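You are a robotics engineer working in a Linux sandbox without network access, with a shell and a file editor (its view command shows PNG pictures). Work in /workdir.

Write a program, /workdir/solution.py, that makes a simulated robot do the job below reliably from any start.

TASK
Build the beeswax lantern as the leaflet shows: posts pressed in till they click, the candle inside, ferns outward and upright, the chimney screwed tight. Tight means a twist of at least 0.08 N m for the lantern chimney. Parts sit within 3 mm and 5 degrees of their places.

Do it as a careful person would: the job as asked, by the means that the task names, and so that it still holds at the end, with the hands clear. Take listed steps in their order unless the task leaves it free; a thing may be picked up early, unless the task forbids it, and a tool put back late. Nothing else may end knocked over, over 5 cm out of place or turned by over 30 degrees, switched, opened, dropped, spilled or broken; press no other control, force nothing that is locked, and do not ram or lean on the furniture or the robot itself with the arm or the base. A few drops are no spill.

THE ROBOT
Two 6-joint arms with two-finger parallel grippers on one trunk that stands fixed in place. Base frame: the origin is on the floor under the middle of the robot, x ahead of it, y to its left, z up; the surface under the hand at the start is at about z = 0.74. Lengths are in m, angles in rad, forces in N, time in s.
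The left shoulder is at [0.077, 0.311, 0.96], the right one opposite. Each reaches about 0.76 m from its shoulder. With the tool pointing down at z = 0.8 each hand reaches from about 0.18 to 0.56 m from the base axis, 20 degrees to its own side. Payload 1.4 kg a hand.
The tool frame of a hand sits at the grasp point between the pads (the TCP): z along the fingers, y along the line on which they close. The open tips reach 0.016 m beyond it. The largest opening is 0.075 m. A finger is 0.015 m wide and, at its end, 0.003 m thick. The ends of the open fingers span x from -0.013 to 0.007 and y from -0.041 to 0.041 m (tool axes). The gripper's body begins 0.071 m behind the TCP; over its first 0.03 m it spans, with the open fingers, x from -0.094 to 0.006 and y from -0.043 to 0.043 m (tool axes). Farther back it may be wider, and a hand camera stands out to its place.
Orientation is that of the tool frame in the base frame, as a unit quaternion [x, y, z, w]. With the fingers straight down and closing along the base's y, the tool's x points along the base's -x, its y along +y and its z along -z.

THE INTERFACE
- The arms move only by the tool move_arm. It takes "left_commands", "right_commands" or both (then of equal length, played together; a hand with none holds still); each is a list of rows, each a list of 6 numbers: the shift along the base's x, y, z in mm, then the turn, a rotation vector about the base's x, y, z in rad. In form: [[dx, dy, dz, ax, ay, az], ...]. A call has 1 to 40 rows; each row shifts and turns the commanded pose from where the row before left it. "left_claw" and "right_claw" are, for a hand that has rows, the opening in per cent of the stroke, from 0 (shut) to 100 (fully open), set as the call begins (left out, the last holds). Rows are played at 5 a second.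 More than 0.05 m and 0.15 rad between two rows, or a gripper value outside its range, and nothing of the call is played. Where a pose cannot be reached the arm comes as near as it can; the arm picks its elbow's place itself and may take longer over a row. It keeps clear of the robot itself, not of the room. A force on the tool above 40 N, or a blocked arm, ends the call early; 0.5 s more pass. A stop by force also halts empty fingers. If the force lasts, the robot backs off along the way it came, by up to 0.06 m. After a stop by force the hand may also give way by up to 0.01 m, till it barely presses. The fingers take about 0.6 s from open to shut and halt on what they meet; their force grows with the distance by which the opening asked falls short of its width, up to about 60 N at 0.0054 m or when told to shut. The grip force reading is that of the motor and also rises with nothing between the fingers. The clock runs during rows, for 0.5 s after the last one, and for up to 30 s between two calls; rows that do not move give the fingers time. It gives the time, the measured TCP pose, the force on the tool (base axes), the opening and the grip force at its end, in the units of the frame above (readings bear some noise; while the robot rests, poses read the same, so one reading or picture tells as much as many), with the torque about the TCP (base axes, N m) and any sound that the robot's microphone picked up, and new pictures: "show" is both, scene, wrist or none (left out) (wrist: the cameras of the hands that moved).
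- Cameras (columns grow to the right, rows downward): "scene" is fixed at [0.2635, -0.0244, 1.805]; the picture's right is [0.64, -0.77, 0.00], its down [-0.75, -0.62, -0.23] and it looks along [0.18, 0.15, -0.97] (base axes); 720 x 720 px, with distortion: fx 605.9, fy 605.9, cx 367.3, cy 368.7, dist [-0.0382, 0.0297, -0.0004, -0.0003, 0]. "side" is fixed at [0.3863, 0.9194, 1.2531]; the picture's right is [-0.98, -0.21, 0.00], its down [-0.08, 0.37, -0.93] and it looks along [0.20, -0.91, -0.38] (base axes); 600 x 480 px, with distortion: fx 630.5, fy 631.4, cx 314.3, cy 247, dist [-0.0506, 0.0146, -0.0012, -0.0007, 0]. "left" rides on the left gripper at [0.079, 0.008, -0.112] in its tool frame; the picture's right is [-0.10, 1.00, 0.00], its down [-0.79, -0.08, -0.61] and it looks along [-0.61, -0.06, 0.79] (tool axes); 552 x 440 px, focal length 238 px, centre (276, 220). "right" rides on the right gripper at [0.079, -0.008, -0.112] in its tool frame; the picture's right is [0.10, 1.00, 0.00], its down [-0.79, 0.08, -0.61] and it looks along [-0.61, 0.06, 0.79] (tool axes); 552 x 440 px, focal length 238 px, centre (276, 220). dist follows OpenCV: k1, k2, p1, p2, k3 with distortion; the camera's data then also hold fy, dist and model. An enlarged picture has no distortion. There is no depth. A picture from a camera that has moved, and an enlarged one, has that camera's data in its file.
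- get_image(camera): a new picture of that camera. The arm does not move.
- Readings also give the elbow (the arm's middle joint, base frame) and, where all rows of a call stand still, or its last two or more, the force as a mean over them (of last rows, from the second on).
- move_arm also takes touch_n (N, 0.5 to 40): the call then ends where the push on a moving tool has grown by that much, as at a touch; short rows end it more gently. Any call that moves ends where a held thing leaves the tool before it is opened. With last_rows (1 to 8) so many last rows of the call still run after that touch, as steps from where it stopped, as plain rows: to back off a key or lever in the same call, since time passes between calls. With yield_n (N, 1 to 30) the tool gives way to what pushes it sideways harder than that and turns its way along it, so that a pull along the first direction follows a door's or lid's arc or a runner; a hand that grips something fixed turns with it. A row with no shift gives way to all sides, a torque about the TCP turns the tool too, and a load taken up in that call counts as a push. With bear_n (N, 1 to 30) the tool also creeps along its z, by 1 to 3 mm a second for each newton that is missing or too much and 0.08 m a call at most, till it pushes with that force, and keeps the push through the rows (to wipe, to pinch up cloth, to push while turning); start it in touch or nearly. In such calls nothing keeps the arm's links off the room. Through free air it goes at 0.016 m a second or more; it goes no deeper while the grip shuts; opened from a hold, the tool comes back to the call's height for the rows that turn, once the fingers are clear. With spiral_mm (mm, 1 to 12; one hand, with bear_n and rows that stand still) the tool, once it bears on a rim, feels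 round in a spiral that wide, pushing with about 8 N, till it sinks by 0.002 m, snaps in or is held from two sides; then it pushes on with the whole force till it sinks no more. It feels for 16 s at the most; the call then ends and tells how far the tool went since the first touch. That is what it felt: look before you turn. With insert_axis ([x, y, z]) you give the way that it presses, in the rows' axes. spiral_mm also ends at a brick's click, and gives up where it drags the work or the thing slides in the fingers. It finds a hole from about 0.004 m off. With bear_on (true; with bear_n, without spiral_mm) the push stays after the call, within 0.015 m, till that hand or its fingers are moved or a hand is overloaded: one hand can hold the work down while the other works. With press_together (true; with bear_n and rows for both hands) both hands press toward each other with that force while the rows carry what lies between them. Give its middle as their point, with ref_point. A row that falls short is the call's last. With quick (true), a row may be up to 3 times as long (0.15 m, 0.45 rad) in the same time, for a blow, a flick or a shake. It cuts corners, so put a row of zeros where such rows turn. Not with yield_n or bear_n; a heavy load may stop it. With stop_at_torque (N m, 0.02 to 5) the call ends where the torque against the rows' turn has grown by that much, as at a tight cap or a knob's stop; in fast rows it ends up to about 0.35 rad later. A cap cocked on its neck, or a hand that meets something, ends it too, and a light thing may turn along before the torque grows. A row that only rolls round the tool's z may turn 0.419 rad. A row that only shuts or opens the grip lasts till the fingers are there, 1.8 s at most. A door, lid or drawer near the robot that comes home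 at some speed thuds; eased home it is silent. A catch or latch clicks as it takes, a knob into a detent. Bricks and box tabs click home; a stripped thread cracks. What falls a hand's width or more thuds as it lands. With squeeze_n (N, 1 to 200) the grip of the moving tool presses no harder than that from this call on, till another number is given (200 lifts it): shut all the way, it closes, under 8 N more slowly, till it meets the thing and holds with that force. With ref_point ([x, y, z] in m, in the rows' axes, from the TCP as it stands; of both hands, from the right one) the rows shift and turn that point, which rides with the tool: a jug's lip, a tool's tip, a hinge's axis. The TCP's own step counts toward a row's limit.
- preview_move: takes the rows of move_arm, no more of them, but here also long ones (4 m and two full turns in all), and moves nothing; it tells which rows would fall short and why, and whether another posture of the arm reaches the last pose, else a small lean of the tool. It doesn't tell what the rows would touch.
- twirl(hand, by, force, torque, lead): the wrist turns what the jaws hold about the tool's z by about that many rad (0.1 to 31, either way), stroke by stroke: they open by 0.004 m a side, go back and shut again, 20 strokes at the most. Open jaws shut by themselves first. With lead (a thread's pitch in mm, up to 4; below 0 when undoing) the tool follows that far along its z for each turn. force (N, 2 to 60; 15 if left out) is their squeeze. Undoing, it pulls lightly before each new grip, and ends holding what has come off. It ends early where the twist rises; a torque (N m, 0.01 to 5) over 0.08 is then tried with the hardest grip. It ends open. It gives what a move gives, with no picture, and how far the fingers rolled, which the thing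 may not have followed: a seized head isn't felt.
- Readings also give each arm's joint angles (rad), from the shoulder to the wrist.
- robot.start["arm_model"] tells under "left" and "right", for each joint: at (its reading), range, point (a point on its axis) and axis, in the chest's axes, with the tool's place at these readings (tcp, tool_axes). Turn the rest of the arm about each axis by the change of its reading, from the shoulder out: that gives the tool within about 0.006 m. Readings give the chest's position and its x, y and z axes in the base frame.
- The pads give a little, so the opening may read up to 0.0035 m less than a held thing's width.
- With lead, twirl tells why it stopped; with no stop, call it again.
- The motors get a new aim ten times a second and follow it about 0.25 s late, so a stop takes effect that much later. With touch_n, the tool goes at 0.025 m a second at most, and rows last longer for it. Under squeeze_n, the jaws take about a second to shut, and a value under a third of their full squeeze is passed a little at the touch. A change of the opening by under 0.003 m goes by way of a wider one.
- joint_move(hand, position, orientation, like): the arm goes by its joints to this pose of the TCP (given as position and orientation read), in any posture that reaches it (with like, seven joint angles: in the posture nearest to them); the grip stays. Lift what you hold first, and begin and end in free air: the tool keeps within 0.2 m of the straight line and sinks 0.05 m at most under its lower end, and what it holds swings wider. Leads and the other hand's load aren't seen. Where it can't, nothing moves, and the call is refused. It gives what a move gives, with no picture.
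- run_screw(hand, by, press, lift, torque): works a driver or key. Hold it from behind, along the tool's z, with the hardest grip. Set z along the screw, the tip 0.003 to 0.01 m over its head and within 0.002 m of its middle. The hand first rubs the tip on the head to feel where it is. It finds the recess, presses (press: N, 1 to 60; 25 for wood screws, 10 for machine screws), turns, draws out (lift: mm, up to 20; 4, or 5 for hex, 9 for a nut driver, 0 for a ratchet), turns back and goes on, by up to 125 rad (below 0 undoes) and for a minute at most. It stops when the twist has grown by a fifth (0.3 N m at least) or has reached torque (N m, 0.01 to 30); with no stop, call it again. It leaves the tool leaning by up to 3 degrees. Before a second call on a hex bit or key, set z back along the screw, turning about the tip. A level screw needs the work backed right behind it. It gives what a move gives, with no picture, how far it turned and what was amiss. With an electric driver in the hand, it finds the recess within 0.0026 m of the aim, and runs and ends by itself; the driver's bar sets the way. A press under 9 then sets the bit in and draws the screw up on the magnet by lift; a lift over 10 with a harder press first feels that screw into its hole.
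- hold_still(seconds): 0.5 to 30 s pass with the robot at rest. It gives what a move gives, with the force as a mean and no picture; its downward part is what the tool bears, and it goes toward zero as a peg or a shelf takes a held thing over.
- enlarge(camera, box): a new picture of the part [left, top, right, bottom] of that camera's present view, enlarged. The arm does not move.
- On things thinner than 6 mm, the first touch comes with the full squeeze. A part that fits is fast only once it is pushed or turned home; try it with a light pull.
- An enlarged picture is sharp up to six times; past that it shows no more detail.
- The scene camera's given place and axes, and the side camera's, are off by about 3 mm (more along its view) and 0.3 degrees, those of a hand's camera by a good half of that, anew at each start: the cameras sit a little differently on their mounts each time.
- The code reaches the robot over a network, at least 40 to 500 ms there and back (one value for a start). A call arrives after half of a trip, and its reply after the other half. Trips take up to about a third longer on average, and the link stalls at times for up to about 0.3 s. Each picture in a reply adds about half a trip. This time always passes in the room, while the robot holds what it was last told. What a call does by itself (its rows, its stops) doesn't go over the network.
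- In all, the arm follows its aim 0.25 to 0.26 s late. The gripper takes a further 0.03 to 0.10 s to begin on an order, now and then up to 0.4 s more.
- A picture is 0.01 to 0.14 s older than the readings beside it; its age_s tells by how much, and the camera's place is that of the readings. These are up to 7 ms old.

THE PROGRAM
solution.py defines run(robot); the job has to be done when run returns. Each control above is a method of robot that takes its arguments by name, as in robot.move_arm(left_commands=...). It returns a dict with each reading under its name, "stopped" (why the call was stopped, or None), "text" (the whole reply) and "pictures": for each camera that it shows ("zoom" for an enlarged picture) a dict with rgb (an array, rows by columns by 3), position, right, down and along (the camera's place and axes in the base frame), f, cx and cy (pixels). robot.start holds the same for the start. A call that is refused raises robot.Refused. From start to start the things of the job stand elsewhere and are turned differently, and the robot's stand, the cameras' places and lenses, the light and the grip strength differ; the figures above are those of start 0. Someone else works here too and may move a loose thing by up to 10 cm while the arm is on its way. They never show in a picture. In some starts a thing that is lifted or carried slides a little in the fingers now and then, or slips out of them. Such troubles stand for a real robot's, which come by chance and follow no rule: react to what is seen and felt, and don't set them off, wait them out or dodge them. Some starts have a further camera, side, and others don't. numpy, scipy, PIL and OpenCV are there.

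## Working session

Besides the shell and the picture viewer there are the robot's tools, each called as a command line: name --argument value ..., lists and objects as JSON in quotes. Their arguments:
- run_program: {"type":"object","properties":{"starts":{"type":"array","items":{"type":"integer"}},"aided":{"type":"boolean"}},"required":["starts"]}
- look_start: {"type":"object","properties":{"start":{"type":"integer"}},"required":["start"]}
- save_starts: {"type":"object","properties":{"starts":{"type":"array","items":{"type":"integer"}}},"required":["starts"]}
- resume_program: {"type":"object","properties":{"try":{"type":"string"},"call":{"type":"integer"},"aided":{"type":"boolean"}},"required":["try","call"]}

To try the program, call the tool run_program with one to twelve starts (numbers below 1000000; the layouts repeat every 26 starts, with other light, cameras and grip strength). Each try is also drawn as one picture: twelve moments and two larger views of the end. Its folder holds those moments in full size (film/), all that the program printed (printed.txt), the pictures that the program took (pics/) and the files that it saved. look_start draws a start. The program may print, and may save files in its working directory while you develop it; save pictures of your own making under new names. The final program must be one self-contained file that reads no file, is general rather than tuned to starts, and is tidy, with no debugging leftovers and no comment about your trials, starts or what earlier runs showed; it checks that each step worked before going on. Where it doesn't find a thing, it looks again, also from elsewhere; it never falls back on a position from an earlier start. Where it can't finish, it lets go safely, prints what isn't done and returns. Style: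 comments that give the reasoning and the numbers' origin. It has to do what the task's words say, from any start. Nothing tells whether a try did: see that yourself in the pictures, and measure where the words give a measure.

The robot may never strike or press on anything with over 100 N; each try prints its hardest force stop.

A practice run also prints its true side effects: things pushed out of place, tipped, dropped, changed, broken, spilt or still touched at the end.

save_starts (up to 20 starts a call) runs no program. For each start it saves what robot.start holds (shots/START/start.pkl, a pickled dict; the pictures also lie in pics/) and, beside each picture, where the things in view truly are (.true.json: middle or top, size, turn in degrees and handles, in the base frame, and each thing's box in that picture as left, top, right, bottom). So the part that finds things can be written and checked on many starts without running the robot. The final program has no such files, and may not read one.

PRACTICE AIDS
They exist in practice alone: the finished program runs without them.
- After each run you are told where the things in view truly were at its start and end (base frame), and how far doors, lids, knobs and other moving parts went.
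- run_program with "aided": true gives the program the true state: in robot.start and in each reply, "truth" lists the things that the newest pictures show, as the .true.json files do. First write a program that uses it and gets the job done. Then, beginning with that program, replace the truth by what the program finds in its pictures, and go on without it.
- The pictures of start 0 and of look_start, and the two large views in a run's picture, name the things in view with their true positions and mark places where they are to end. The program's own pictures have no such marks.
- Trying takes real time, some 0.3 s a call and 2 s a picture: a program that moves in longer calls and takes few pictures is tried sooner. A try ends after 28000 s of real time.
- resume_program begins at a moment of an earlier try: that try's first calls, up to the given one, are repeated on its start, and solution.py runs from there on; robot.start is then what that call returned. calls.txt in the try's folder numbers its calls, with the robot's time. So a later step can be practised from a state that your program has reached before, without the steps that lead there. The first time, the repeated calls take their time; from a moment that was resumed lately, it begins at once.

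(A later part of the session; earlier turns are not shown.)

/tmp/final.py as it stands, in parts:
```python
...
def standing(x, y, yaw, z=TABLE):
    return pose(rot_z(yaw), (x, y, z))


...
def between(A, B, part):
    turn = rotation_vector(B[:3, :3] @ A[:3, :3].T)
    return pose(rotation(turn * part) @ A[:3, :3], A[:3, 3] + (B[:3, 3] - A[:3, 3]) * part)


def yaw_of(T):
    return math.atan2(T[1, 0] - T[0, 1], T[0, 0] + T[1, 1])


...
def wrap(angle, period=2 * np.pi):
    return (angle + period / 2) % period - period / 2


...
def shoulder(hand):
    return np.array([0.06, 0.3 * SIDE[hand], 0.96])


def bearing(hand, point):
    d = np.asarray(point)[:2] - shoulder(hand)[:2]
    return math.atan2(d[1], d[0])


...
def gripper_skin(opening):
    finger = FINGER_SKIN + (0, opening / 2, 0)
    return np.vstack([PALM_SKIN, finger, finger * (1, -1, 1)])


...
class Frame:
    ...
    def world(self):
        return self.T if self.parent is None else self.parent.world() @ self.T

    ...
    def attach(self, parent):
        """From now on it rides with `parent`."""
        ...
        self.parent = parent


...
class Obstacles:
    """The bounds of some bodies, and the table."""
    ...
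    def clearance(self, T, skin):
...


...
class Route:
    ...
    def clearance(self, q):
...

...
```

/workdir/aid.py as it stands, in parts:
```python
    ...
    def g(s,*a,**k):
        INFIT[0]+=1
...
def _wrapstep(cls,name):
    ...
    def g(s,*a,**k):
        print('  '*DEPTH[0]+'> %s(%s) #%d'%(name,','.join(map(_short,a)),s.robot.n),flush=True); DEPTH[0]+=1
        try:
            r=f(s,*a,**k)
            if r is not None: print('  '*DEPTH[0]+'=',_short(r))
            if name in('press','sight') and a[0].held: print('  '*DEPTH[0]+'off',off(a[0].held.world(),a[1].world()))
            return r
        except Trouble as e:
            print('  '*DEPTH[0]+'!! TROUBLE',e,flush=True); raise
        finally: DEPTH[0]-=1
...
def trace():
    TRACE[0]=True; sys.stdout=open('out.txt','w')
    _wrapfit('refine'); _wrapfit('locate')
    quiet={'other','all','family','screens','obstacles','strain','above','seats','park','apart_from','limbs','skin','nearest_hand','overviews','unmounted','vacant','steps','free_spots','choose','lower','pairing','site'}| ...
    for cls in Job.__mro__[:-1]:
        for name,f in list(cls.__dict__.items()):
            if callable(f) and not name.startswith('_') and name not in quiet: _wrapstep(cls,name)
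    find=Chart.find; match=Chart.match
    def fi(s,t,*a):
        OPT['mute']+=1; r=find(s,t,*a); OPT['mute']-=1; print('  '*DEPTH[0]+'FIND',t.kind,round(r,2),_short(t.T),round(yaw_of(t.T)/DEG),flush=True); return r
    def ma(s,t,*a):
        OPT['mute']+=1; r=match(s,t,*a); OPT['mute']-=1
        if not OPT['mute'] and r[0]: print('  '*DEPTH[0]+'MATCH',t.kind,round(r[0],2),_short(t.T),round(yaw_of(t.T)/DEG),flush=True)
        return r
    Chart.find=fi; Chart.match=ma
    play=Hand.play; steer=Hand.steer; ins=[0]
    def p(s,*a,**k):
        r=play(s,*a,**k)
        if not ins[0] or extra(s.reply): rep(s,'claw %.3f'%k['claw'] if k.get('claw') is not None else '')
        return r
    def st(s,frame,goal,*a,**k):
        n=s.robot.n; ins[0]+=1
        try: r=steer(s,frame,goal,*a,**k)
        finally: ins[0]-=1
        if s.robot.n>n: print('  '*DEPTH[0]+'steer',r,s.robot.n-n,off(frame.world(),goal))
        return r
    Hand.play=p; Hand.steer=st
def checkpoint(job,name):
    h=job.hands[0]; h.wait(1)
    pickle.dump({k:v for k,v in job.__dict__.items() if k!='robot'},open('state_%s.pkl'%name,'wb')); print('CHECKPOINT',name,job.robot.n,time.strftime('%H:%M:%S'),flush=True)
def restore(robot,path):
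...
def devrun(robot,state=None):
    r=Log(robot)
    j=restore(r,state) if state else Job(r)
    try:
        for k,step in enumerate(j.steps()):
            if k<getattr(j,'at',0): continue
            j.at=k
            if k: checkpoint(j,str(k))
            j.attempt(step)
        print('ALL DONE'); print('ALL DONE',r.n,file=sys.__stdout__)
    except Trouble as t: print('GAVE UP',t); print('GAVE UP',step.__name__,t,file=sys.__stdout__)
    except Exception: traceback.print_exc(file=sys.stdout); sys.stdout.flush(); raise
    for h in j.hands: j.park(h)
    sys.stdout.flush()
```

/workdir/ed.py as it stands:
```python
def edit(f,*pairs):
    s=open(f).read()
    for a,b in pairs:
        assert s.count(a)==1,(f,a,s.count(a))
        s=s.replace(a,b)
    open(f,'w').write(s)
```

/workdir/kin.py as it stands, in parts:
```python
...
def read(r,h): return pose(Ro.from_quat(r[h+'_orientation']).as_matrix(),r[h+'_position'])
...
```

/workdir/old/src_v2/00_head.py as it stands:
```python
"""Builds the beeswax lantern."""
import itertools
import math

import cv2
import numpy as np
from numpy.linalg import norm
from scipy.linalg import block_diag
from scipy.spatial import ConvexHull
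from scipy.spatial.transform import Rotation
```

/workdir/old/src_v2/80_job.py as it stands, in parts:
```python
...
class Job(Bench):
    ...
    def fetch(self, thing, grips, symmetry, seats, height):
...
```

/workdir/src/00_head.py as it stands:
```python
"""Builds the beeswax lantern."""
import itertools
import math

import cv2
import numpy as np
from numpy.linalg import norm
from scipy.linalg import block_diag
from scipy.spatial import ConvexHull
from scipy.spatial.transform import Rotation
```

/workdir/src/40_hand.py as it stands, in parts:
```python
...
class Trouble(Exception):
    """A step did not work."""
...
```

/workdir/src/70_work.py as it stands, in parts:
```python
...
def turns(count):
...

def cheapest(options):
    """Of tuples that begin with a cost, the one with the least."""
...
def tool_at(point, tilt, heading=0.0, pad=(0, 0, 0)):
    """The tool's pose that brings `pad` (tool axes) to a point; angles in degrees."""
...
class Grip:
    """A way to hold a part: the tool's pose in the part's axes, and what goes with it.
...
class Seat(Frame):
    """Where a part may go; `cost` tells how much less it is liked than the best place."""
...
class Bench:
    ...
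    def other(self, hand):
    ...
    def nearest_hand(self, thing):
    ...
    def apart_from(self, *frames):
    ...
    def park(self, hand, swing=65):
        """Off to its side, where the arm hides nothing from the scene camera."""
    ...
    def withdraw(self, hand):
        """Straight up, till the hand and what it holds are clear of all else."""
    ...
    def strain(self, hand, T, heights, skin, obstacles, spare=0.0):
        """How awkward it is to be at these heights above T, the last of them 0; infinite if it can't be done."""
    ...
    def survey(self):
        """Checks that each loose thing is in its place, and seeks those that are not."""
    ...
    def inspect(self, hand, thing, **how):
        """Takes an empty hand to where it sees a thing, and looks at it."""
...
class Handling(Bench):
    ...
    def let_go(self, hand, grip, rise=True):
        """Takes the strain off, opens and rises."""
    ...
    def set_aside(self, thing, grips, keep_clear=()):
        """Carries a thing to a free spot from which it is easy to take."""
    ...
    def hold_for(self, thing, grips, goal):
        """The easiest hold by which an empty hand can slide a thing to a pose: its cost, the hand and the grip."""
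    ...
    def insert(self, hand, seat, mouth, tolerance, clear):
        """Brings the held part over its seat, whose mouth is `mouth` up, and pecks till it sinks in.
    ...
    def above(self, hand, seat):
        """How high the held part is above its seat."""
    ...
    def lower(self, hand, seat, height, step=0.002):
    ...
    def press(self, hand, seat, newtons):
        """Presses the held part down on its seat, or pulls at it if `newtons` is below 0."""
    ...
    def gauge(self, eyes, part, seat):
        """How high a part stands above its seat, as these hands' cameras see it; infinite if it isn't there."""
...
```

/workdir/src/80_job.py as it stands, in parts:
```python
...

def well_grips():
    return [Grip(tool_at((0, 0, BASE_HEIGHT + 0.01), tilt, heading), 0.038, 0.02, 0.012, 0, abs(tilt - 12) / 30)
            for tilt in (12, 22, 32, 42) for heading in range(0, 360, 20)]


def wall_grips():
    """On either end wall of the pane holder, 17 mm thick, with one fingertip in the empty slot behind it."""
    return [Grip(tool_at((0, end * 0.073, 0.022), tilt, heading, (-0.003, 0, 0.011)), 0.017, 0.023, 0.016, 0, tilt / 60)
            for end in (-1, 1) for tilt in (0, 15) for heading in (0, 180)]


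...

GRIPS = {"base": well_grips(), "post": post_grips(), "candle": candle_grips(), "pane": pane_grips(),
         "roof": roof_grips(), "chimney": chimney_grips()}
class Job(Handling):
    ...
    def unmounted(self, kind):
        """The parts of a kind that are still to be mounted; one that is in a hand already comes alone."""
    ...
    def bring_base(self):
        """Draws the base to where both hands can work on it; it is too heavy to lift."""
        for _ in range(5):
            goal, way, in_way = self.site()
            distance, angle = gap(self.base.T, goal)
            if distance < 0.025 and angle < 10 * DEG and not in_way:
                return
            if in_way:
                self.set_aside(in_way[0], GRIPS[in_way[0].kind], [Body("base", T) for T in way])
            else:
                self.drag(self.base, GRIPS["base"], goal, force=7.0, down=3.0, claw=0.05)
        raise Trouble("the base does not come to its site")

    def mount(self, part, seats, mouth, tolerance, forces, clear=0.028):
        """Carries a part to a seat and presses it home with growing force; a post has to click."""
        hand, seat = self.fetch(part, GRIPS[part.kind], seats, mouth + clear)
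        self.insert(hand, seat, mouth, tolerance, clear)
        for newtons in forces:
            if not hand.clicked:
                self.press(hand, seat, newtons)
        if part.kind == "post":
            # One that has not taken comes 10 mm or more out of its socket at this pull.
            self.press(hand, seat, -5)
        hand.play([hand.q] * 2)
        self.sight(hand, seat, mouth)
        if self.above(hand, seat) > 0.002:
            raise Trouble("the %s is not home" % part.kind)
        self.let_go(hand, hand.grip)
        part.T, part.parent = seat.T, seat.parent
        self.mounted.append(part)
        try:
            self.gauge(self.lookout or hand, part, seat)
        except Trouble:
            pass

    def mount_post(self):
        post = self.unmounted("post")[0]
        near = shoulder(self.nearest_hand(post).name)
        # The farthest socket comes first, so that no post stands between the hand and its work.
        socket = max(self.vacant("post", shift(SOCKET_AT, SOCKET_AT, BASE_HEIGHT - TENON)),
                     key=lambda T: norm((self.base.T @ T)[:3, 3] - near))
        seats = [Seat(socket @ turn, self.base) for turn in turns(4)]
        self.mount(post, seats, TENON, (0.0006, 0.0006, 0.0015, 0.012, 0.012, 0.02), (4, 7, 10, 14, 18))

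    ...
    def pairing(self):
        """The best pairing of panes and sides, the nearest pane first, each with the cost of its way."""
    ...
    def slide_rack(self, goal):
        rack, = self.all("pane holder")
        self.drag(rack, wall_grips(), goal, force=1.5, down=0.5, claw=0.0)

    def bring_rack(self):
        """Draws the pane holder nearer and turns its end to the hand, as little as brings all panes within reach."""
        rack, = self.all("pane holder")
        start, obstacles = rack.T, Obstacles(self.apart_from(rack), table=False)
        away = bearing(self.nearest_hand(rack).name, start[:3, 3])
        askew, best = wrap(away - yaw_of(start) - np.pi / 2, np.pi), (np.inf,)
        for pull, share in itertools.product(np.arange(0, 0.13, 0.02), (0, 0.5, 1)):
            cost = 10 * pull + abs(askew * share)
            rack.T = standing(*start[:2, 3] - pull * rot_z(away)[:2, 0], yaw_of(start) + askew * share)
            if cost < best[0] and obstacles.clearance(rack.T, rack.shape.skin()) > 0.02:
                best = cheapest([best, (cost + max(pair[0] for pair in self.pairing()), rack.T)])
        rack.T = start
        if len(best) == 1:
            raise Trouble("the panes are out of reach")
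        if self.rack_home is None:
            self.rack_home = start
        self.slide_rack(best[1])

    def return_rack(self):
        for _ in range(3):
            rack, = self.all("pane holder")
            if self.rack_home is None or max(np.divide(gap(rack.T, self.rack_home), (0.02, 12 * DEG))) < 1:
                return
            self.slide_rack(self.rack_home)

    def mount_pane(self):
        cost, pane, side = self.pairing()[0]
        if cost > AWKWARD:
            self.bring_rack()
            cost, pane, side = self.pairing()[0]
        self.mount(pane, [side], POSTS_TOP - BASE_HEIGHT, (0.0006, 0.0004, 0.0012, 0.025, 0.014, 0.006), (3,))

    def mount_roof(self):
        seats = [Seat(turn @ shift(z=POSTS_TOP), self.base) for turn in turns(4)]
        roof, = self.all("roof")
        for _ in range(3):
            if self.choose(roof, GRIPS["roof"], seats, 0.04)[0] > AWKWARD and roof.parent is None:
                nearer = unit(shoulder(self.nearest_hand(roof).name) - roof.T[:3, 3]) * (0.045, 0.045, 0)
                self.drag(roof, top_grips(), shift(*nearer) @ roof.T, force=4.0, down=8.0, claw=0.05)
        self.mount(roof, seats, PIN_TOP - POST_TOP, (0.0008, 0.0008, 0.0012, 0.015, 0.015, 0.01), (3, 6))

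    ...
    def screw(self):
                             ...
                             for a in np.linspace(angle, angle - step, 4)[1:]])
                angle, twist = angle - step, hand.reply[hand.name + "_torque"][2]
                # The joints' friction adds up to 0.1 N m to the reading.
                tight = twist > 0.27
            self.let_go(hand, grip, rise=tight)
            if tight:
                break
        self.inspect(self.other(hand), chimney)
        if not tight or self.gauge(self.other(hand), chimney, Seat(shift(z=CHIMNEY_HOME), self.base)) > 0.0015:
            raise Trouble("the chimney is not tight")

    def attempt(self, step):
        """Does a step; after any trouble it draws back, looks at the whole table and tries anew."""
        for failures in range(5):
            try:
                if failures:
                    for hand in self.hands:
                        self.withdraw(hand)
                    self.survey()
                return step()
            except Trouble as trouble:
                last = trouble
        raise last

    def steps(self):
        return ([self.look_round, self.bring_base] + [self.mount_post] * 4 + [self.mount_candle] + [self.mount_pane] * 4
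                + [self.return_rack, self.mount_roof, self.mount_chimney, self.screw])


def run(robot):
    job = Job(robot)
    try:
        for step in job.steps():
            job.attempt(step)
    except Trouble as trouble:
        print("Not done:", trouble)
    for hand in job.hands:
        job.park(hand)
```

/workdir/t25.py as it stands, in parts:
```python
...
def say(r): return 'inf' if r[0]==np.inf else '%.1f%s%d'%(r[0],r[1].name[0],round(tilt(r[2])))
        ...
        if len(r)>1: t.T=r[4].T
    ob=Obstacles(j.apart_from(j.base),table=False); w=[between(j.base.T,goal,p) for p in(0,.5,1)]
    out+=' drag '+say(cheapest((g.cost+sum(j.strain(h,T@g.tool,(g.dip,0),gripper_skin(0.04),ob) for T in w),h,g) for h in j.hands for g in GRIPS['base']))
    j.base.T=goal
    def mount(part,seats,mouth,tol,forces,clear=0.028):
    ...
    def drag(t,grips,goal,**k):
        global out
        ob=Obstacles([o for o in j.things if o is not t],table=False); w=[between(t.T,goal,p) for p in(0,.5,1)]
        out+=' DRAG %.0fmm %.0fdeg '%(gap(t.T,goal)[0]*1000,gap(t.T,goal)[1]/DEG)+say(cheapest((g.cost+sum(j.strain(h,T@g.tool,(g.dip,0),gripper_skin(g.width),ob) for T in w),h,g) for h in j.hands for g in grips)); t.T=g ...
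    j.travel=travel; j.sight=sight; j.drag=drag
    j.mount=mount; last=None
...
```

```bash
cd /workdir && python3 - <<'EOF'
from ed import edit
s=open('src/80_job.py').read()
a=s.index("def well_grips"); b=s.index("def wall_grips")
s=s[:a]+'''def base_grips():
    """One fingertip stands on the floor of the candle's well, the other past the edge."""
    width = BASE_HALF - WELL_MOUTH
    return [Grip(turn @ tool_at((0, side * (WELL_MOUTH + width / 2), BASE_HEIGHT - WELL_DEPTH + 0.001), tilt, pad=(0.002, 0, FINGER_TIP)),
                 width, width + 0.014, 0.016, 0, abs(tilt - 12) / 40)
            for tilt in (12, 0, 24, 36, 48) for side in (-1, 1) for turn in turns(4)]


'''+s[b:]
a=s.index("    def mount(self"); b=s.index("    def mount_post")
s=s[:a]+'''    def mount(self, part, seats, mouth, tolerance, forces, clear=0.028):
        """Carries a part to a seat and presses it home with growing force; a post has to click."""
        hand, seat = self.fetch(part, GRIPS[part.kind], seats, mouth + clear)
        self.insert(hand, seat, mouth, tolerance, clear)
        for newtons in forces:
            if not hand.clicked:
                self.press(hand, seat, newtons)
        if part.kind == "post" and not hand.clicked:
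            # The click may have gone unheard; a post that has not taken comes out at this pull.
            self.press(hand, seat, -5)
        if not hand.clicked and self.above(hand, seat) > 0.003:
            raise Trouble("the %s does not go home" % part.kind)
        self.let_go(hand, hand.grip)
        part.T, part.parent = seat.T, seat.parent
        if self.gauge([eye for eye in (self.lookout, hand) if eye], part, seat) > 0.002 and not hand.clicked:
            self.park(hand)
            self.inspect(self.other(hand), self.base)
            if self.gauge([self.other(hand)], part, seat) > 0.002:
                part.attach(None)
                part.doubt = NUDGED
                raise Trouble("the %s is not in its place" % part.kind)
        self.mounted.append(part)

'''+s[b:]
a=s.index("    def bring_rack"); b=s.index("    def mount_pane")
s=s[:a]+'''    def bring_rack(self):
        """Draws the pane holder nearer and turns its end to the hand, as little as brings all panes within reach."""
        rack, = self.all("pane holder")
        start, name, options = rack.T, self.nearest_hand(rack).name, []
        for x, y, share in itertools.product(np.arange(0, -0.17, -0.02), np.arange(-0.16, 0.17, 0.04), (0, 0.5, 1)):
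            place = start[:2, 3] + (x, y)
            turn = share * wrap(bearing(name, place) - yaw_of(start) - np.pi / 2, np.pi)
            # The hand takes a pane with its wrist in the pane's plane; that is easy only up to here.
            if norm(place - shoulder(name)[:2]) < 0.47 and place[0] > self.front_edge + 0.11:
                options.append((10 * math.hypot(x, y) + abs(turn), standing(*place, yaw_of(start) + turn)))
        obstacles, skin, best = Obstacles(self.apart_from(rack), table=False), rack.shape.skin(0.02), (np.inf,)
        for cost, T in sorted(options, key=lambda option: option[0]):
            if cost < best[0] and min(obstacles.clearance(between(start, T, part), skin) for part in (0.3, 0.6, 1)) > 0.02:
                cost += self.hold_for(rack, wall_grips(), T)[0] / 3
                if cost < best[0]:
                    rack.T = T
                    best = cheapest([best, (cost + max(pair[0] for pair in self.pairing()), T)])
                    rack.T = start
        if len(best) == 1:
            raise Trouble("the panes are out of reach")
        if self.rack_home is None:
            self.rack_home = start
        self.slide_rack(best[1])

    def return_rack(self):
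        rack, = self.all("pane holder")
        for _ in range(4):
            if self.rack_home is None or max(np.divide(gap(rack.T, self.rack_home), (0.025, 15 * DEG))) < 1:
                return
            self.slide_rack(self.rack_home)
        raise Trouble("the pane holder does not go back to its place")

'''+s[b:]
a=s.index("    def attempt(self")
s=s[:a]+'''    def attempt(self, step):
        """Does a step; after any trouble it draws back, looks at the whole table and tries anew."""
        for failures in range(5):
            try:
                if failures:
                    for hand in self.hands:
                        self.withdraw(hand)
                    self.survey()
                return step()
            except Trouble as trouble:
                last = trouble
        raise last

    def steps(self):
        return ([self.look_round, self.bring_base] + [self.mount_post] * 4 + [self.mount_candle] + [self.mount_pane] * 4
                + [self.return_rack, self.mount_roof, self.mount_chimney, self.screw])

    def clear_hands(self):
        """Sets down what a hand still holds and takes both hands away."""
        for hand in self.hands:
            with contextlib.suppress(Trouble):
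                self.withdraw(hand)
                if hand.held:
                    self.set_aside(hand.held, [hand.grip])
        for hand in self.hands:
            with contextlib.suppress(Trouble):
                self.park(hand)
                if hand.held:
                    self.lower(hand, Seat(standing(*hand.held.world()[:2, 3], yaw_of(hand.held.world())), None), 0, 0.006)
                    self.let_go(hand, hand.grip)


def run(robot):
    job = Job(robot)
    steps = job.steps()
    try:
        while steps:
            job.attempt(steps[0])
            steps.pop(0)
        print("The lantern is built.")
    except Trouble as trouble:
        print("Not done:", ", ".join(step.__name__.replace("_", " ") for step in steps), "-", trouble)
    job.clear_hands()
'''
open('src/80_job.py','w').write(s)
edit('src/80_job.py',
('"base": well_grips()','"base": base_grips()'),
('force=7.0, down=3.0, claw=0.05)','force=7.0, down=2.0)'),
('force=1.5, down=0.5, claw=0.0)','force=1.5, down=0.5)'),
('force=4.0, down=8.0, claw=0.05)','force=4.0, down=8.0, pinched=False)'),
('self.gauge(self.other(hand), chimney,','self.gauge([self.other(hand)], chimney,'),
("""        post = self.unmounted("post")[0]
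""","""        if not self.mounted:
            self.bring_base()       # someone may have moved it since
        post = self.unmounted("post")[0]
"""))
edit('src/00_head.py',("import itertools","import contextlib\nimport itertools"))
edit('t25.py',
("""    ob=Obstacles(j.apart_from(j.base),table=False); w=[between(j.base.T,goal,p) for p in(0,.5,1)]
    out+=' drag '+say(cheapest((g.cost+sum(j.strain(h,T@g.tool,(g.dip,0),gripper_skin(0.04),ob) for T in w),h,g) for h in j.hands for g in GRIPS['base']))
""","""    out+=' drag '+'/'.join(say(j.hold_for(j.base,GRIPS['base'],between(j.base.T,goal,p))) for p in (1,.6,.3))
"""),
("""        ob=Obstacles([o for o in j.things if o is not t],table=False); w=[between(t.T,goal,p) for p in(0,.5,1)]
""",""),
("""say(cheapest((g.cost+sum(j.strain(h,T@g.tool,(g.dip,0),gripper_skin(g.width),ob) for T in w),h,g) for h in j.hands for g in grips)); t.T=goal""","say(j.hold_for(t,grips,goal)); t.T=goal"),
("    j.travel=travel;","    j.bring_base=lambda:None; j.travel=travel;"))
edit('aid.py',("    for h in j.hands: j.park(h)\n","    j.clear_hands()\n"),("'pairing','site'}","'pairing','site','hold_for'}"))
EOF
(python3 t25.py $(seq 0 12) > v/f0.txt 2>&1 &) ; python3 t25.py $(seq 13 25) > v/f1.txt 2>&1; sleep 20; cat v/f0.txt v/f1.txt | cut -c1-330
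```

```text
 0 site 0.30 -0.05 | drag 0.0l12/0.0l12/0.0l12 |po 0.3l13 0.0l13 0.0l13 0.0l13 |ca inf>5.1r56>0.0r18 |pa 0.2r10 0.4r20 0.4r20 0.2r10 |_r |ro 0.1l15 |ch 0.6r30 16s
 1 site 0.30 -0.05 ['chimney']| aside 0.3r10 drag 0.2l12/0.2l12/0.3l24 |po 0.3l13 0.0l13 0.0l13 0.0l13 |ca 0.6r26 |pa 0.3r20 0.2r10 0.4r20 0.2r10 |_r |ro 0.9l45 |ch 0.2l10 17s
 2 site 0.30 -0.05 | drag 0.0l12/0.0l12/0.0l12 |po 0.3l13 0.0l13 0.0l13 0.0l13 |ca 0.4r26 |pa 0.4r10 0.6r10 0.3r20 1.1r32 |_r |ro 0.8l15 |ch 0.3r10 13s
 3 site 0.30 -0.05 | drag 0.1l12/0.0l12/0.0l12 |po 0.3l13 0.0l13 0.0l13 0.0l13 |ca inf>0.5r34>0.0r18 |pa 0.3r20 0.2r10 0.5r10 0.7r10 |_r |ro 0.0l15 |ch 0.3l10 14s
 4 site 0.30 -0.05 | drag 0.7r36/0.6l36/0.6l36 |po 0.3l13 0.0l13 0.0l13 0.0l13 |ca 0.0r18 |pa 0.2r10 0.9r10 0.6r32 DRAG 89mm 0deg 0.2r0 0.7r10 |_r DRAG 89mm 0deg 0.2r0 |ro 0.2l25 |ch 0.2l10 32s
 5 site 0.30 -0.05 | drag 0.1l12/0.0l12/0.0l12 |po 0.3l13 0.0l13 0.0l13 0.0r13 |ca 0.1r26 |pa 0.2r10 0.8r10 0.6r32 DRAG 89mm 0deg 0.2r0 0.7r10 |_r DRAG 89mm 0deg 0.2r0 |ro 0.4l35 |ch 0.2l10 36s
 6 site 0.30 -0.05 | drag 0.1r12/0.0l12/0.0l12 |po 0.3l13 0.0l13 0.0l13 0.0l13 |ca 0.0r18 |pa 0.3r20 0.2r10 0.7r10 0.9r10 |_r |ro DRAG 43mm 0deg 0.8l46 0.5l45 |ch 0.4r20 13s
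 7 site 0.30 -0.05 | drag 0.0l12/0.0l12/0.0l12 |po 0.3l13 0.0l13 0.0l13 0.0l13 |ca 0.0r18 |pa 0.2r10 0.4r20 0.2r10 0.4r20 |_r |ro 0.0l15 |ch 0.2r10 13s
 8 site 0.30 -0.05 | drag 0.1l12/0.0r12/0.0r12 |po 0.3l13 0.0l13 0.0l13 0.0l13 |ca 0.5r26 |pa 0.3r20 0.2r10 0.5r10 0.7r10 |_r |ro 0.6l45 |ch 0.2l10 11s
 9 site 0.30 -0.05 | drag 0.1l12/0.1l12/0.1l12 |po 0.3l13 0.0l13 0.0l13 0.0l13 |ca 0.0l18 |pa 0.3r20 0.2r10 0.4r10 0.6r10 |_r |ro 0.0l15 |ch 0.5l10 9s
10 site 0.30 -0.05 | drag 0.0r12/0.0r12/0.0l12 |po 0.3l13 0.0l13 0.0l13 0.0l13 |ca 0.8l26 |pa 0.2r10 0.3r10 0.4r20 DRAG 60mm 0deg 0.2r0 0.7r10 |_r DRAG 60mm 0deg 0.2r0 |ro 1.0l25 |ch 0.7r0 26s
11 site 0.32 -0.06 | drag 0.1r12/0.1l12/0.0l12 |po 0.4l22 0.0l13 0.0l13 0.0l13 |ca inf>4.7r42>0.0r18 |pa 0.2r10 0.5r10 0.7r32 DRAG 80mm 0deg 0.2r0 0.7r10 |_r DRAG 80mm 0deg 0.2r0 |ro 0.5l35 |ch 0.3l10 32s
12 site 0.30 -0.05 | drag 0.0r12/0.0l12/0.0l12 |po 0.3l13 0.0l13 0.0l13 0.0l13 |ca 0.0r18 |pa 0.3r10 0.5r20 0.2r10 0.8r20 |_r |ro 0.5l45 |ch 0.6r30 12s
13 site 0.32 -0.06 | drag 0.1l12/0.0l12/0.0l12 |po 0.4l22 0.0l13 0.0l13 0.0l13 |ca inf>7.1l65>0.0l18 |pa 0.2r10 0.2r10 DRAG 100mm 0deg 0.3r0 0.4r20 0.5r20 |_r DRAG 100mm 0deg 0.3r0 |ro 0.4l35 |ch 0.2l10 44s
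14 site 0.30 -0.08 | drag 0.1r12/0.0r12/0.0r12 |po 0.4l22 0.0l13 0.0l13 0.0l13 |ca 0.0r18 |pa 0.3r20 0.2r10 0.4r10 0.5r10 |_r |ro 0.8l35 |ch 0.2l10 10s
15 site 0.32 -0.08 | drag 0.1l12/0.0l12/0.0l12 |po 0.7l32 0.0l13 0.0l13 0.0l13 |ca 0.6r26 |pa 0.3r20 0.2r10 0.4r20 0.2r10 |_r |ro 0.0l15 |ch 0.2r10 10s
16 site 0.30 -0.05 | drag 0.0r12/0.0r12/0.0r12 |po 0.3l13 0.0l13 0.0l13 0.0l13 |ca 0.0r18 |pa 0.2r10 0.4r20 0.5r10 DRAG 57mm 0deg 0.3r0 0.5r20 |_r DRAG 57mm 0deg 0.3r0 |ro 0.5l45 |ch 0.8l40 24s
17 site 0.30 -0.05 | drag 0.1r12/0.0l12/0.0l12 |po 0.3l13 0.0l13 0.0l13 0.0l13 |ca inf>0.9r34>0.0r18 |pa 0.3r20 0.2r10 0.2r10 0.4r20 |_r |ro 0.0l15 |ch 0.2l10 16s
18 site 0.30 -0.06 | drag 0.1r12/0.1r12/0.1l12 |po 0.3l22 0.0l13 0.0l13 0.0l13 |ca 0.0l18 |pa 0.2r10 0.2r10 0.4r20 0.4r20 |_r |ro 0.0l15 |ch 1.4l40 9s
19 site 0.30 -0.05 | drag 0.1r12/0.0r12/0.0r12 |po 0.3l13 0.0l13 0.0l13 0.0l13 |ca inf>4.7r42>0.0r18 |pa 0.2r10 0.7r10 0.5r20 DRAG 89mm 0deg 0.2r0 0.6r10 |_r DRAG 89mm 0deg 0.2r0 |ro 0.0l15 |ch 4.6l47>4.7l47>0.2l10 45s
20 site 0.37 -0.08 ['candle']| aside 0.3r18 drag 0.4l24/0.4l24/0.4l24 |po 1.0l42 0.3l22 0.2l13 0.0l13 |ca 0.0r18 |pa 0.3r10 0.5r20 0.4r20 0.7r20 |_r |ro 0.4l35 |ch 6.3l59>7.4l59>0.4l20 23s
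21 site 0.35 -0.11 ['candle']| aside 0.3r18 drag 0.4l12/0.3l12/0.3l12 |po 1.0l42 0.3l22 0.3l22 0.0l13 |ca 0.0r18 |pa 0.4r20 0.4r20 0.2r10 0.4r10 |_r |ro 0.6l45 |ch 0.4l20 16s
22 site 0.32 -0.06 | drag 0.1l12/0.0l12/0.0l12 |po 0.4l22 0.0l13 0.0l13 0.0l13 |ca 0.0r18 |pa 0.3r20 0.1r10 DRAG 20mm 38deg 0.2r0 0.4r20 0.3r10 |_r DRAG 20mm 38deg 0.2r0 |ro 0.4l35 |ch 0.8l40 53s
23 site 0.30 -0.05 | drag 0.0r12/0.0l12/0.0l12 |po 0.3l13 0.0l13 0.0l13 0.0l13 |ca 0.0r18 |pa 0.3r20 0.1r10 1.0r10 1.1r10 |_r |ro 0.0l15 |ch 0.2l10 11s
24 site 0.30 -0.05 | drag 0.0l12/0.0r12/0.0r12 |po 0.3l13 0.0l13 0.0l13 0.0l13 |ca 0.0r18 |pa 0.3r10 0.2r10 0.7r20 DRAG 80mm 5deg 0.2r0 0.5r20 |_r DRAG 80mm 5deg 0.2r0 |ro 0.4l35 |ch 0.2l10 29s
25 site 0.30 -0.05 | drag 0.1r12/0.1r12/0.1r12 |po 0.3l13 0.0l13 0.0l13 0.0l13 |ca 0.0r18 |pa 0.3r20 0.1r10 DRAG 72mm 18deg 0.1r0 0.7r10 0.6r10 |_r DRAG 72mm 18deg 0.1r0 |ro DRAG 43mm 0deg 1.0l46 0.7l45 |ch 0.2l10 66s
```

run_program --starts '[137,136,134,150,152,131]'

```text
start 137: the simulator could not run this start; take another

start 136: the simulator could not run this start; take another

start 134: the simulator could not run this start; take another

start 150: the simulator could not run this start; take another

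start 152: the simulator could not run this start; take another

start 131: the simulator could not run this start; take another
```

```bash
cd /workdir; cat v/load.txt | head -50; ls runs | tail -8; for d in runs/029*; do echo $d; ls $d | head -5; tail -n 3 $d/out.txt 2>/dev/null | cut -c1-150; done; df -h . | tail -1
```

```text
01:03:41 275 0.11
023_start7
024_start7
025_start7
027_start7
028_start105
028_start110
028_start117
028_start126
runs/029*
/dev/vda        252G  5.0G   77G   7% /ls: cannot access 'runs/029*': No such file or directory
```

run_program --starts '[163,162,160,176]'

```text
start 163: the program ran to its end; ended at 1652 s after 787 calls; force stops 0; side effects: none; picture: runs/030_start163/film.png
truly, at the start (base frame, m): lantern base middle [0.407, -0.05, 0.753], turned -140.0 degrees; votive candle middle [0.489, -0.485, 0.765], turned 82.0 degrees; beeswax pane middle [0.415, -0.369, 0.8], turned -92.0 degrees; beeswax pane middle [0.455, -0.37, 0.8], turned -92.0 degrees; beeswax pane middle [0.495, -0.372, 0.8], turned -92.0 degrees; beeswax pane middle [0.535, -0.374, 0.8], turned -92.0 degrees; lantern roof middle [0.585, 0.275, 0.755], turned -83.0 degrees; lantern post middle [0.386, 0.283, 0.814], turned -105.0 degrees; lantern post middle [0.374, 0.237, 0.814], turned -105.0 degrees; lantern post middle [0.361, 0.19, 0.814], turned -105.0 degrees; lantern post middle [0.349, 0.144, 0.814], turned -105.0 degrees; lantern chimney middle [0.394, -0.198, 0.762], turned 166.0 degrees; pane holder middle [0.475, -0.371, 0.753], turned -92.0 degrees; post holder middle [0.367, 0.213, 0.75], turned -105.0 degrees; roof rest middle [0.515, 0.231, 0.746], turned -58.0 degrees
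truly, at the end (base frame, m): lantern base middle [0.323, -0.049, 0.753], turned -178.0 degrees; votive candle middle [0.322, -0.049, 0.785], turned 139.0 degrees; beeswax pane middle [0.324, -0.101, 0.82], turned 3.0 degrees; beeswax pane middle [0.32, 0.003, 0.82], turned -177.0 degrees; beeswax pane middle [0.27, -0.052, 0.82], turned -87.0 degrees; beeswax pane middle [0.374, -0.047, 0.82], turned 93.0 degrees; lantern roof middle [0.323, -0.049, 0.883], turned -178.0 degrees; lantern post middle [0.377, -0.099, 0.82], turned -178.0 degrees; lantern post middle [0.273, -0.103, 0.82], turned -178.0 degrees; lantern post middle [0.372, 0.005, 0.82], turned -178.0 degrees; lantern post middle [0.268, 0.001, 0.82], turned -178.0 degrees; lantern chimney middle [0.323, -0.049, 0.904], turned -152.0 degrees; pane holder middle [0.474, -0.371, 0.753], turned -92.0 degrees
GAVE UP screw the chimney is not where it was

start 162: the program ran to its end; ended at 1391 s after 736 calls; force stops 2, the hardest at 40 N; side effects: none; picture: runs/030_start162/film.png
truly, at the start (base frame, m): lantern base middle [0.455, -0.004, 0.753], turned 76.0 degrees; votive candle middle [0.484, -0.188, 0.765], turned 7.0 degrees; beeswax pane middle [0.417, -0.401, 0.8], turned -79.0 degrees; beeswax pane middle [0.456, -0.393, 0.8], turned -79.0 degrees; beeswax pane middle [0.496, -0.386, 0.8], turned -79.0 degrees; beeswax pane middle [0.535, -0.378, 0.8], turned -79.0 degrees; lantern roof middle [0.75, 0.218, 0.746], turned -156.0 degrees; lantern post middle [0.449, 0.261, 0.814], turned -69.0 degrees; lantern post middle [0.466, 0.216, 0.814], turned -69.0 degrees; lantern post middle [0.483, 0.171, 0.814], turned -69.0 degrees; lantern post middle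 [0.5, 0.126, 0.814], turned -69.0 degrees; lantern chimney middle [0.591, -0.146, 0.762], turned -62.0 degrees; pane holder middle [0.476, -0.389, 0.753], turned -79.0 degrees; post holder middle [0.475, 0.194, 0.75], turned -69.0 degrees
truly, at the end (base frame, m): lantern base middle [0.318, -0.041, 0.753], turned 89.0 degrees; votive candle middle [0.318, -0.041, 0.785], turned 31.0 degrees; beeswax pane middle [0.369, -0.042, 0.82], turned 89.0 degrees; beeswax pane middle [0.317, -0.093, 0.82], turned -1.0 degrees; beeswax pane middle [0.265, -0.039, 0.82], turned -91.0 degrees; beeswax pane middle [0.319, 0.012, 0.82], turned 179.0 degrees; lantern roof middle [0.757, 0.206, 0.746], turned -145.0 degrees; lantern post middle [0.368, -0.094, 0.82], turned 179.0 degrees; lantern post middle [0.264, -0.091, 0.82], turned 178.0 degrees; lantern post middle [0.371, 0.01, 0.82], turned 178.0 degrees; lantern post middle [0.267, 0.013, 0.82], turned -91.0 degrees; lantern chimney middle [0.591, -0.146, 0.762], turned -62.0 degrees; pane holder middle [0.474, -0.39, 0.753], turned -79.0 degrees
GAVE UP mount_roof the roof is not where it was

start 160: the program ran to its end; ended at 2514 s after 1282 calls; force stops 0; side effects: none; picture: runs/030_start160/film.png
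truly, at the start (base frame, m): lantern base middle [0.593, -0.006, 0.753], turned 84.0 degrees; votive candle middle [0.283, -0.236, 0.765], turned -72.0 degrees; beeswax pane middle [0.5, -0.3, 0.8], turned -63.0 degrees; beeswax pane middle [0.535, -0.282, 0.8], turned -63.0 degrees; beeswax pane middle [0.571, -0.263, 0.8], turned -63.0 degrees; beeswax pane middle [0.606, -0.245, 0.8], turned -63.0 degrees; lantern roof middle [0.611, 0.278, 0.755], turned -96.0 degrees; lantern post middle [0.418, 0.416, 0.814], turned -95.0 degrees; lantern post middle [0.414, 0.368, 0.814], turned -95.0 degrees; lantern post middle [0.409, 0.32, 0.814], turned -95.0 degrees; lantern post middle [0.405, 0.273, 0.814], turned -95.0 degrees; lantern chimney middle [0.468, 0.144, 0.762], turned 146.0 degrees; pane holder middle [0.553, -0.272, 0.753], turned -63.0 degrees; post holder middle [0.411, 0.344, 0.75], turned -95.0 degrees; roof rest middle [0.553, 0.355, 0.746], turned -90.0 degrees
truly, at the end (base frame, m): lantern base middle [0.311, -0.041, 0.753], turned 89.0 degrees; votive candle middle [0.311, -0.042, 0.785], turned -88.0 degrees; beeswax pane middle [0.31, -0.093, 0.82], turned -1.0 degrees; beeswax pane middle [0.259, -0.041, 0.82], turned -91.0 degrees; beeswax pane middle [0.363, -0.043, 0.82], turned 89.0 degrees; beeswax pane middle [0.312, 0.011, 0.82], turned 179.0 degrees; lantern roof middle [0.311, -0.041, 0.883], turned 178.0 degrees; lantern post middle [0.362, -0.094, 0.82], turned 179.0 degrees; lantern post middle [0.258, -0.093, 0.82], turned 179.0 degrees; lantern post middle [0.364, 0.01, 0.82], turned 179.0 degrees; lantern post middle [0.26, 0.011, 0.82], turned 179.0 degrees; lantern chimney middle [0.311, -0.041, 0.904], turned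 114.0 degrees; post holder middle [0.411, 0.344, 0.75], turned -95.0 degrees
GAVE UP screw the chimney is not where it was

start 176: the program ran to its end; ended at 760 s after 297 calls; force stops 5, the hardest at 44 N; side effects: none; picture: runs/030_start176/film.png
truly, at the start (base frame, m): lantern base middle [0.605, 0.09, 0.753], turned -75.0 degrees; votive candle middle [0.478, -0.046, 0.765], turned 82.0 degrees; beeswax pane middle [0.436, -0.229, 0.8], turned -71.0 degrees; beeswax pane middle [0.474, -0.217, 0.8], turned -71.0 degrees; beeswax pane middle [0.512, -0.204, 0.8], turned -71.0 degrees; beeswax pane middle [0.549, -0.191, 0.8], turned -71.0 degrees; lantern roof middle [0.674, 0.324, 0.754], turned 0.0 degrees; lantern post middle [0.475, 0.381, 0.814], turned -81.0 degrees; lantern post middle [0.483, 0.334, 0.814], turned -81.0 degrees; lantern post middle [0.49, 0.287, 0.814], turned -81.0 degrees; lantern post middle [0.498, 0.239, 0.814], turned -81.0 degrees; lantern chimney middle [0.754, 0.063, 0.762], turned 41.0 degrees; pane holder middle [0.493, -0.21, 0.753], turned -71.0 degrees; post holder middle [0.486, 0.31, 0.75], turned -81.0 degrees
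truly, at the end (base frame, m): lantern base middle [0.387, -0.057, 0.753], turned -94.0 degrees; votive candle middle [0.507, -0.339, 0.765], turned 47.0 degrees; beeswax pane middle [0.436, -0.229, 0.8], turned -71.0 degrees; beeswax pane middle [0.474, -0.217, 0.8], turned -71.0 degrees; beeswax pane middle [0.512, -0.204, 0.8], turned -71.0 degrees; beeswax pane middle [0.549, -0.191, 0.8], turned -71.0 degrees; lantern roof middle [0.674, 0.324, 0.754], turned 0.0 degrees; lantern post middle [0.435, -0.112, 0.82], turned -95.0 degrees; lantern post middle [0.443, -0.009, 0.82], turned -94.0 degrees; lantern post middle [0.373, 0.07, 0.749], turned 125.0 degrees; lantern post middle [0.497, 0.239, 0.814], turned -80.0 degrees; lantern chimney middle [0.754, 0.063, 0.762], turned 41.0 degrees
GAVE UP mount_post the right hand was stopped on its way
```

```bash
cd /workdir; cat v/load.txt | awk '{printf "%s/%s ",$2,$3}'; echo; for r in 030_start163 030_start162 030_start160 030_start176; do echo == $r; grep -E "TROUBLE|CHECKPOINT|> drag|stopped|slip" runs/$r/out.txt | sed 's/^ *//; s/CHECKPOINT/CP/; s/!! TROUBLE/!!/' | uniq | cut -c1-70 | paste -sd'|' | cut -c1-1800; done
```

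```text
275/0.11 278/0.01 273/0.20 274/0.06 1085/3.23 819/1.81 699/1.17 665/0.75 646/0.66 602/0.51 656/0.45 663/0.58 681/0.59 665/0.82 659/0.80 667/0.42 716/0.29 591/0.45 694/0.31 621/0.53 652/0.72 654/0.39 670/0.23 829/0.38 701/0.24 697/0.36 565/0.23 617/0.22 601/0.16 619/0.19 634/0.30 641/0.35 532/0.22 483/0.24 511/0.07 524/0.12 488/0.07 527/0.12 508/0.01 504/0.03 
== 030_start163
CP 1 14 01:13:04|> drag(base,.,[305 -45 740]) #14|CP 2 34 01:13:54|CP 3 107 01:17:39|CP 4 150 01:20:05|CP 5 192 01:22:06|CP 6 253 01:25:25|CP 7 292 01:27:59|CP 8 335 01:31:08|CP 9 383 01:34:17|CP 10 432 01:37:42|CP 11 498 01:41:40|CP 12 499 01:41:42|CP 13 540 01:44:27|!! the chimney has moved in the fingers|CP 14 588 01:48:45|!! the chimney is not where it was
== 030_start162
CP 1 14 01:13:10|> drag(base,.,[305 -45 740]) #14|CP 2 33 01:14:09|CP 3 83 01:16:54|CP 4 195 01:22:02|CP 5 231 01:24:07|CP 6 267 01:26:40|CP 7 308 01:29:18|CP 8 392 01:34:55|CP 9 447 01:38:05|CP 10 534 01:43:30|CP 11 608 01:48:03|CP 12 609 01:48:04|> drag(roof,.,[705 226 748]) #609|#627 l  [658.1 236.9 758.4] lag [-2  0  0  4  1  0] F [-0.7  0.6 -0.2]|!! the roof is not where it was|> drag(roof,.,[707 227 743]) #635|#652 l  [663.9 238.  756.8] lag [0 0 0 3 0 2] F [-2.3 -0.1  0.9] w 0.0|#654 l  [663.9 236.1 758.3] lag [-1  0  0 13  0  0] F [-2.7 -0.6  0.7]|#656 l  [648.4 208.1 759.4] lag [ 0  0  2 -2  0  0] F [ 1.6 -0.4 -1.1]|!! the roof is not where it was|> drag(roof,.,[713 215 744]) #666|#681 l  [668.1 225.  757.4] lag [0 0 0 9 0 2] F [-1.3  0.5  0.3] w 0.0|!! the roof is not where it was|> drag(roof,.,[713 215 744]) #689|#704 l  [668.8 223.7 758.7] lag [2 0 0 5 0 0] F [ 2.7 -0.7  0.9] w 0.0|!! the roof is not where it was|> drag(roof,.,[716 216 743]) #713|#729 l  [671.1 225.7 757.6] lag [-2  0  0  0  0  0] F [-5.7  0.6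  1.4]|!! the roof is not where it was
== 030_start160
CP 1 14 01:13:18|> drag(base,.,[305 -45 740]) #14|!! the base slipped out of the fingers|> drag(base,.,[305 -45 740]) #30|!! the base slipped out of the fingers|> drag(base,.,[305 -45 740]) #49|!! the base slipped out of the fingers|> drag(base,.,[305 -45 740]) #64|!! the base slipped out of the fingers|> drag(base,.,[305 -45 740]) #81|CP 2 102 01:17:42|CP 3 165 01:20:55|!! the base is not where it was|CP 4 260 01:26:18|!! the post does not go in|CP 5 470 01:38:19|CP 6 516 01:40:54|CP 7 558 01:43:30|CP 8 632 01:48:05|CP 9 748 01:55:30|CP 10 866 02:02:51|> drag(pane holder,.,[ 494 -276  740]) #866|!! the fingers do not get round the pane holder|> drag(pane holder,.,[ 494 -274  740]) #892|CP 11 959 02:09:34|> drag(pane holder,.,[ 554 -276  741]) #959|CP 12 977 02:10:30|CP 13 1017 02:13:06|CP 14 1057 02:16:07|!! the chimney is not where it was
== 030_start176
#15 r claw 0.075 [  10.5 -554.5 1013.4] lag [0 0 0 0 0 0] F [-0.3  0.1|!! the right hand was stopped on its way|#17 r  [  29.5 -552.8 1015.6] lag [-2  0  0  0 -2  0] F [ 0.2 -1.1 -0.|!! the right hand was stopped on its way|#19 r  [  49.9 -551.3 1016.8] lag [0 2 0 0 0 0] F [0.8 0.5 0. ] w 0.07|!! the right hand was stopped on its way|CP 1 31 01:16:10|> drag(base,.,[378 -60 740]) #48|!! the base slipped out of the fingers|> drag(base,.,[378 -60 740]) #69|!! the base slipped out of the fingers|> drag(base,.,[378 -60 740]) #84|CP 2 104 01:20:14|CP 3 157 01:22:26|CP 4 250 01:27:28|#263 r claw 0.075 [ 224.1 -581.9 1136.9] lag [0 0 0 0 0 0] F [0.3 0.4 |!! the right hand was stopped on its way|#268 r claw 0.075 [ 199.3 -567.3 1125.6] lag [0 0 0 0 0 0] F [ 0.9 -0.|!! the right hand was stopped on its way|#273 r claw 0.075 [ 201.4 -564.6 1121.6] lag [0 0 0 0 0 0] F [ 0.3 -1.|!!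 the right hand was stopped on its way|#278 r claw 0.075 [ 199.2 -564.5 1112.7] lag [0 0 0 0 0 0] F [-0.4 -0.|!! the right hand was stopped on its way|#283 r claw 0.075 [ 207.4 -566.6 1125.5] lag [0 0 0 0 0 0] F [ 2.9 -5.|!! the right hand was stopped on its way|GAVE UP the right hand was stopped on its way|!! the right hand was stopped on its way
```

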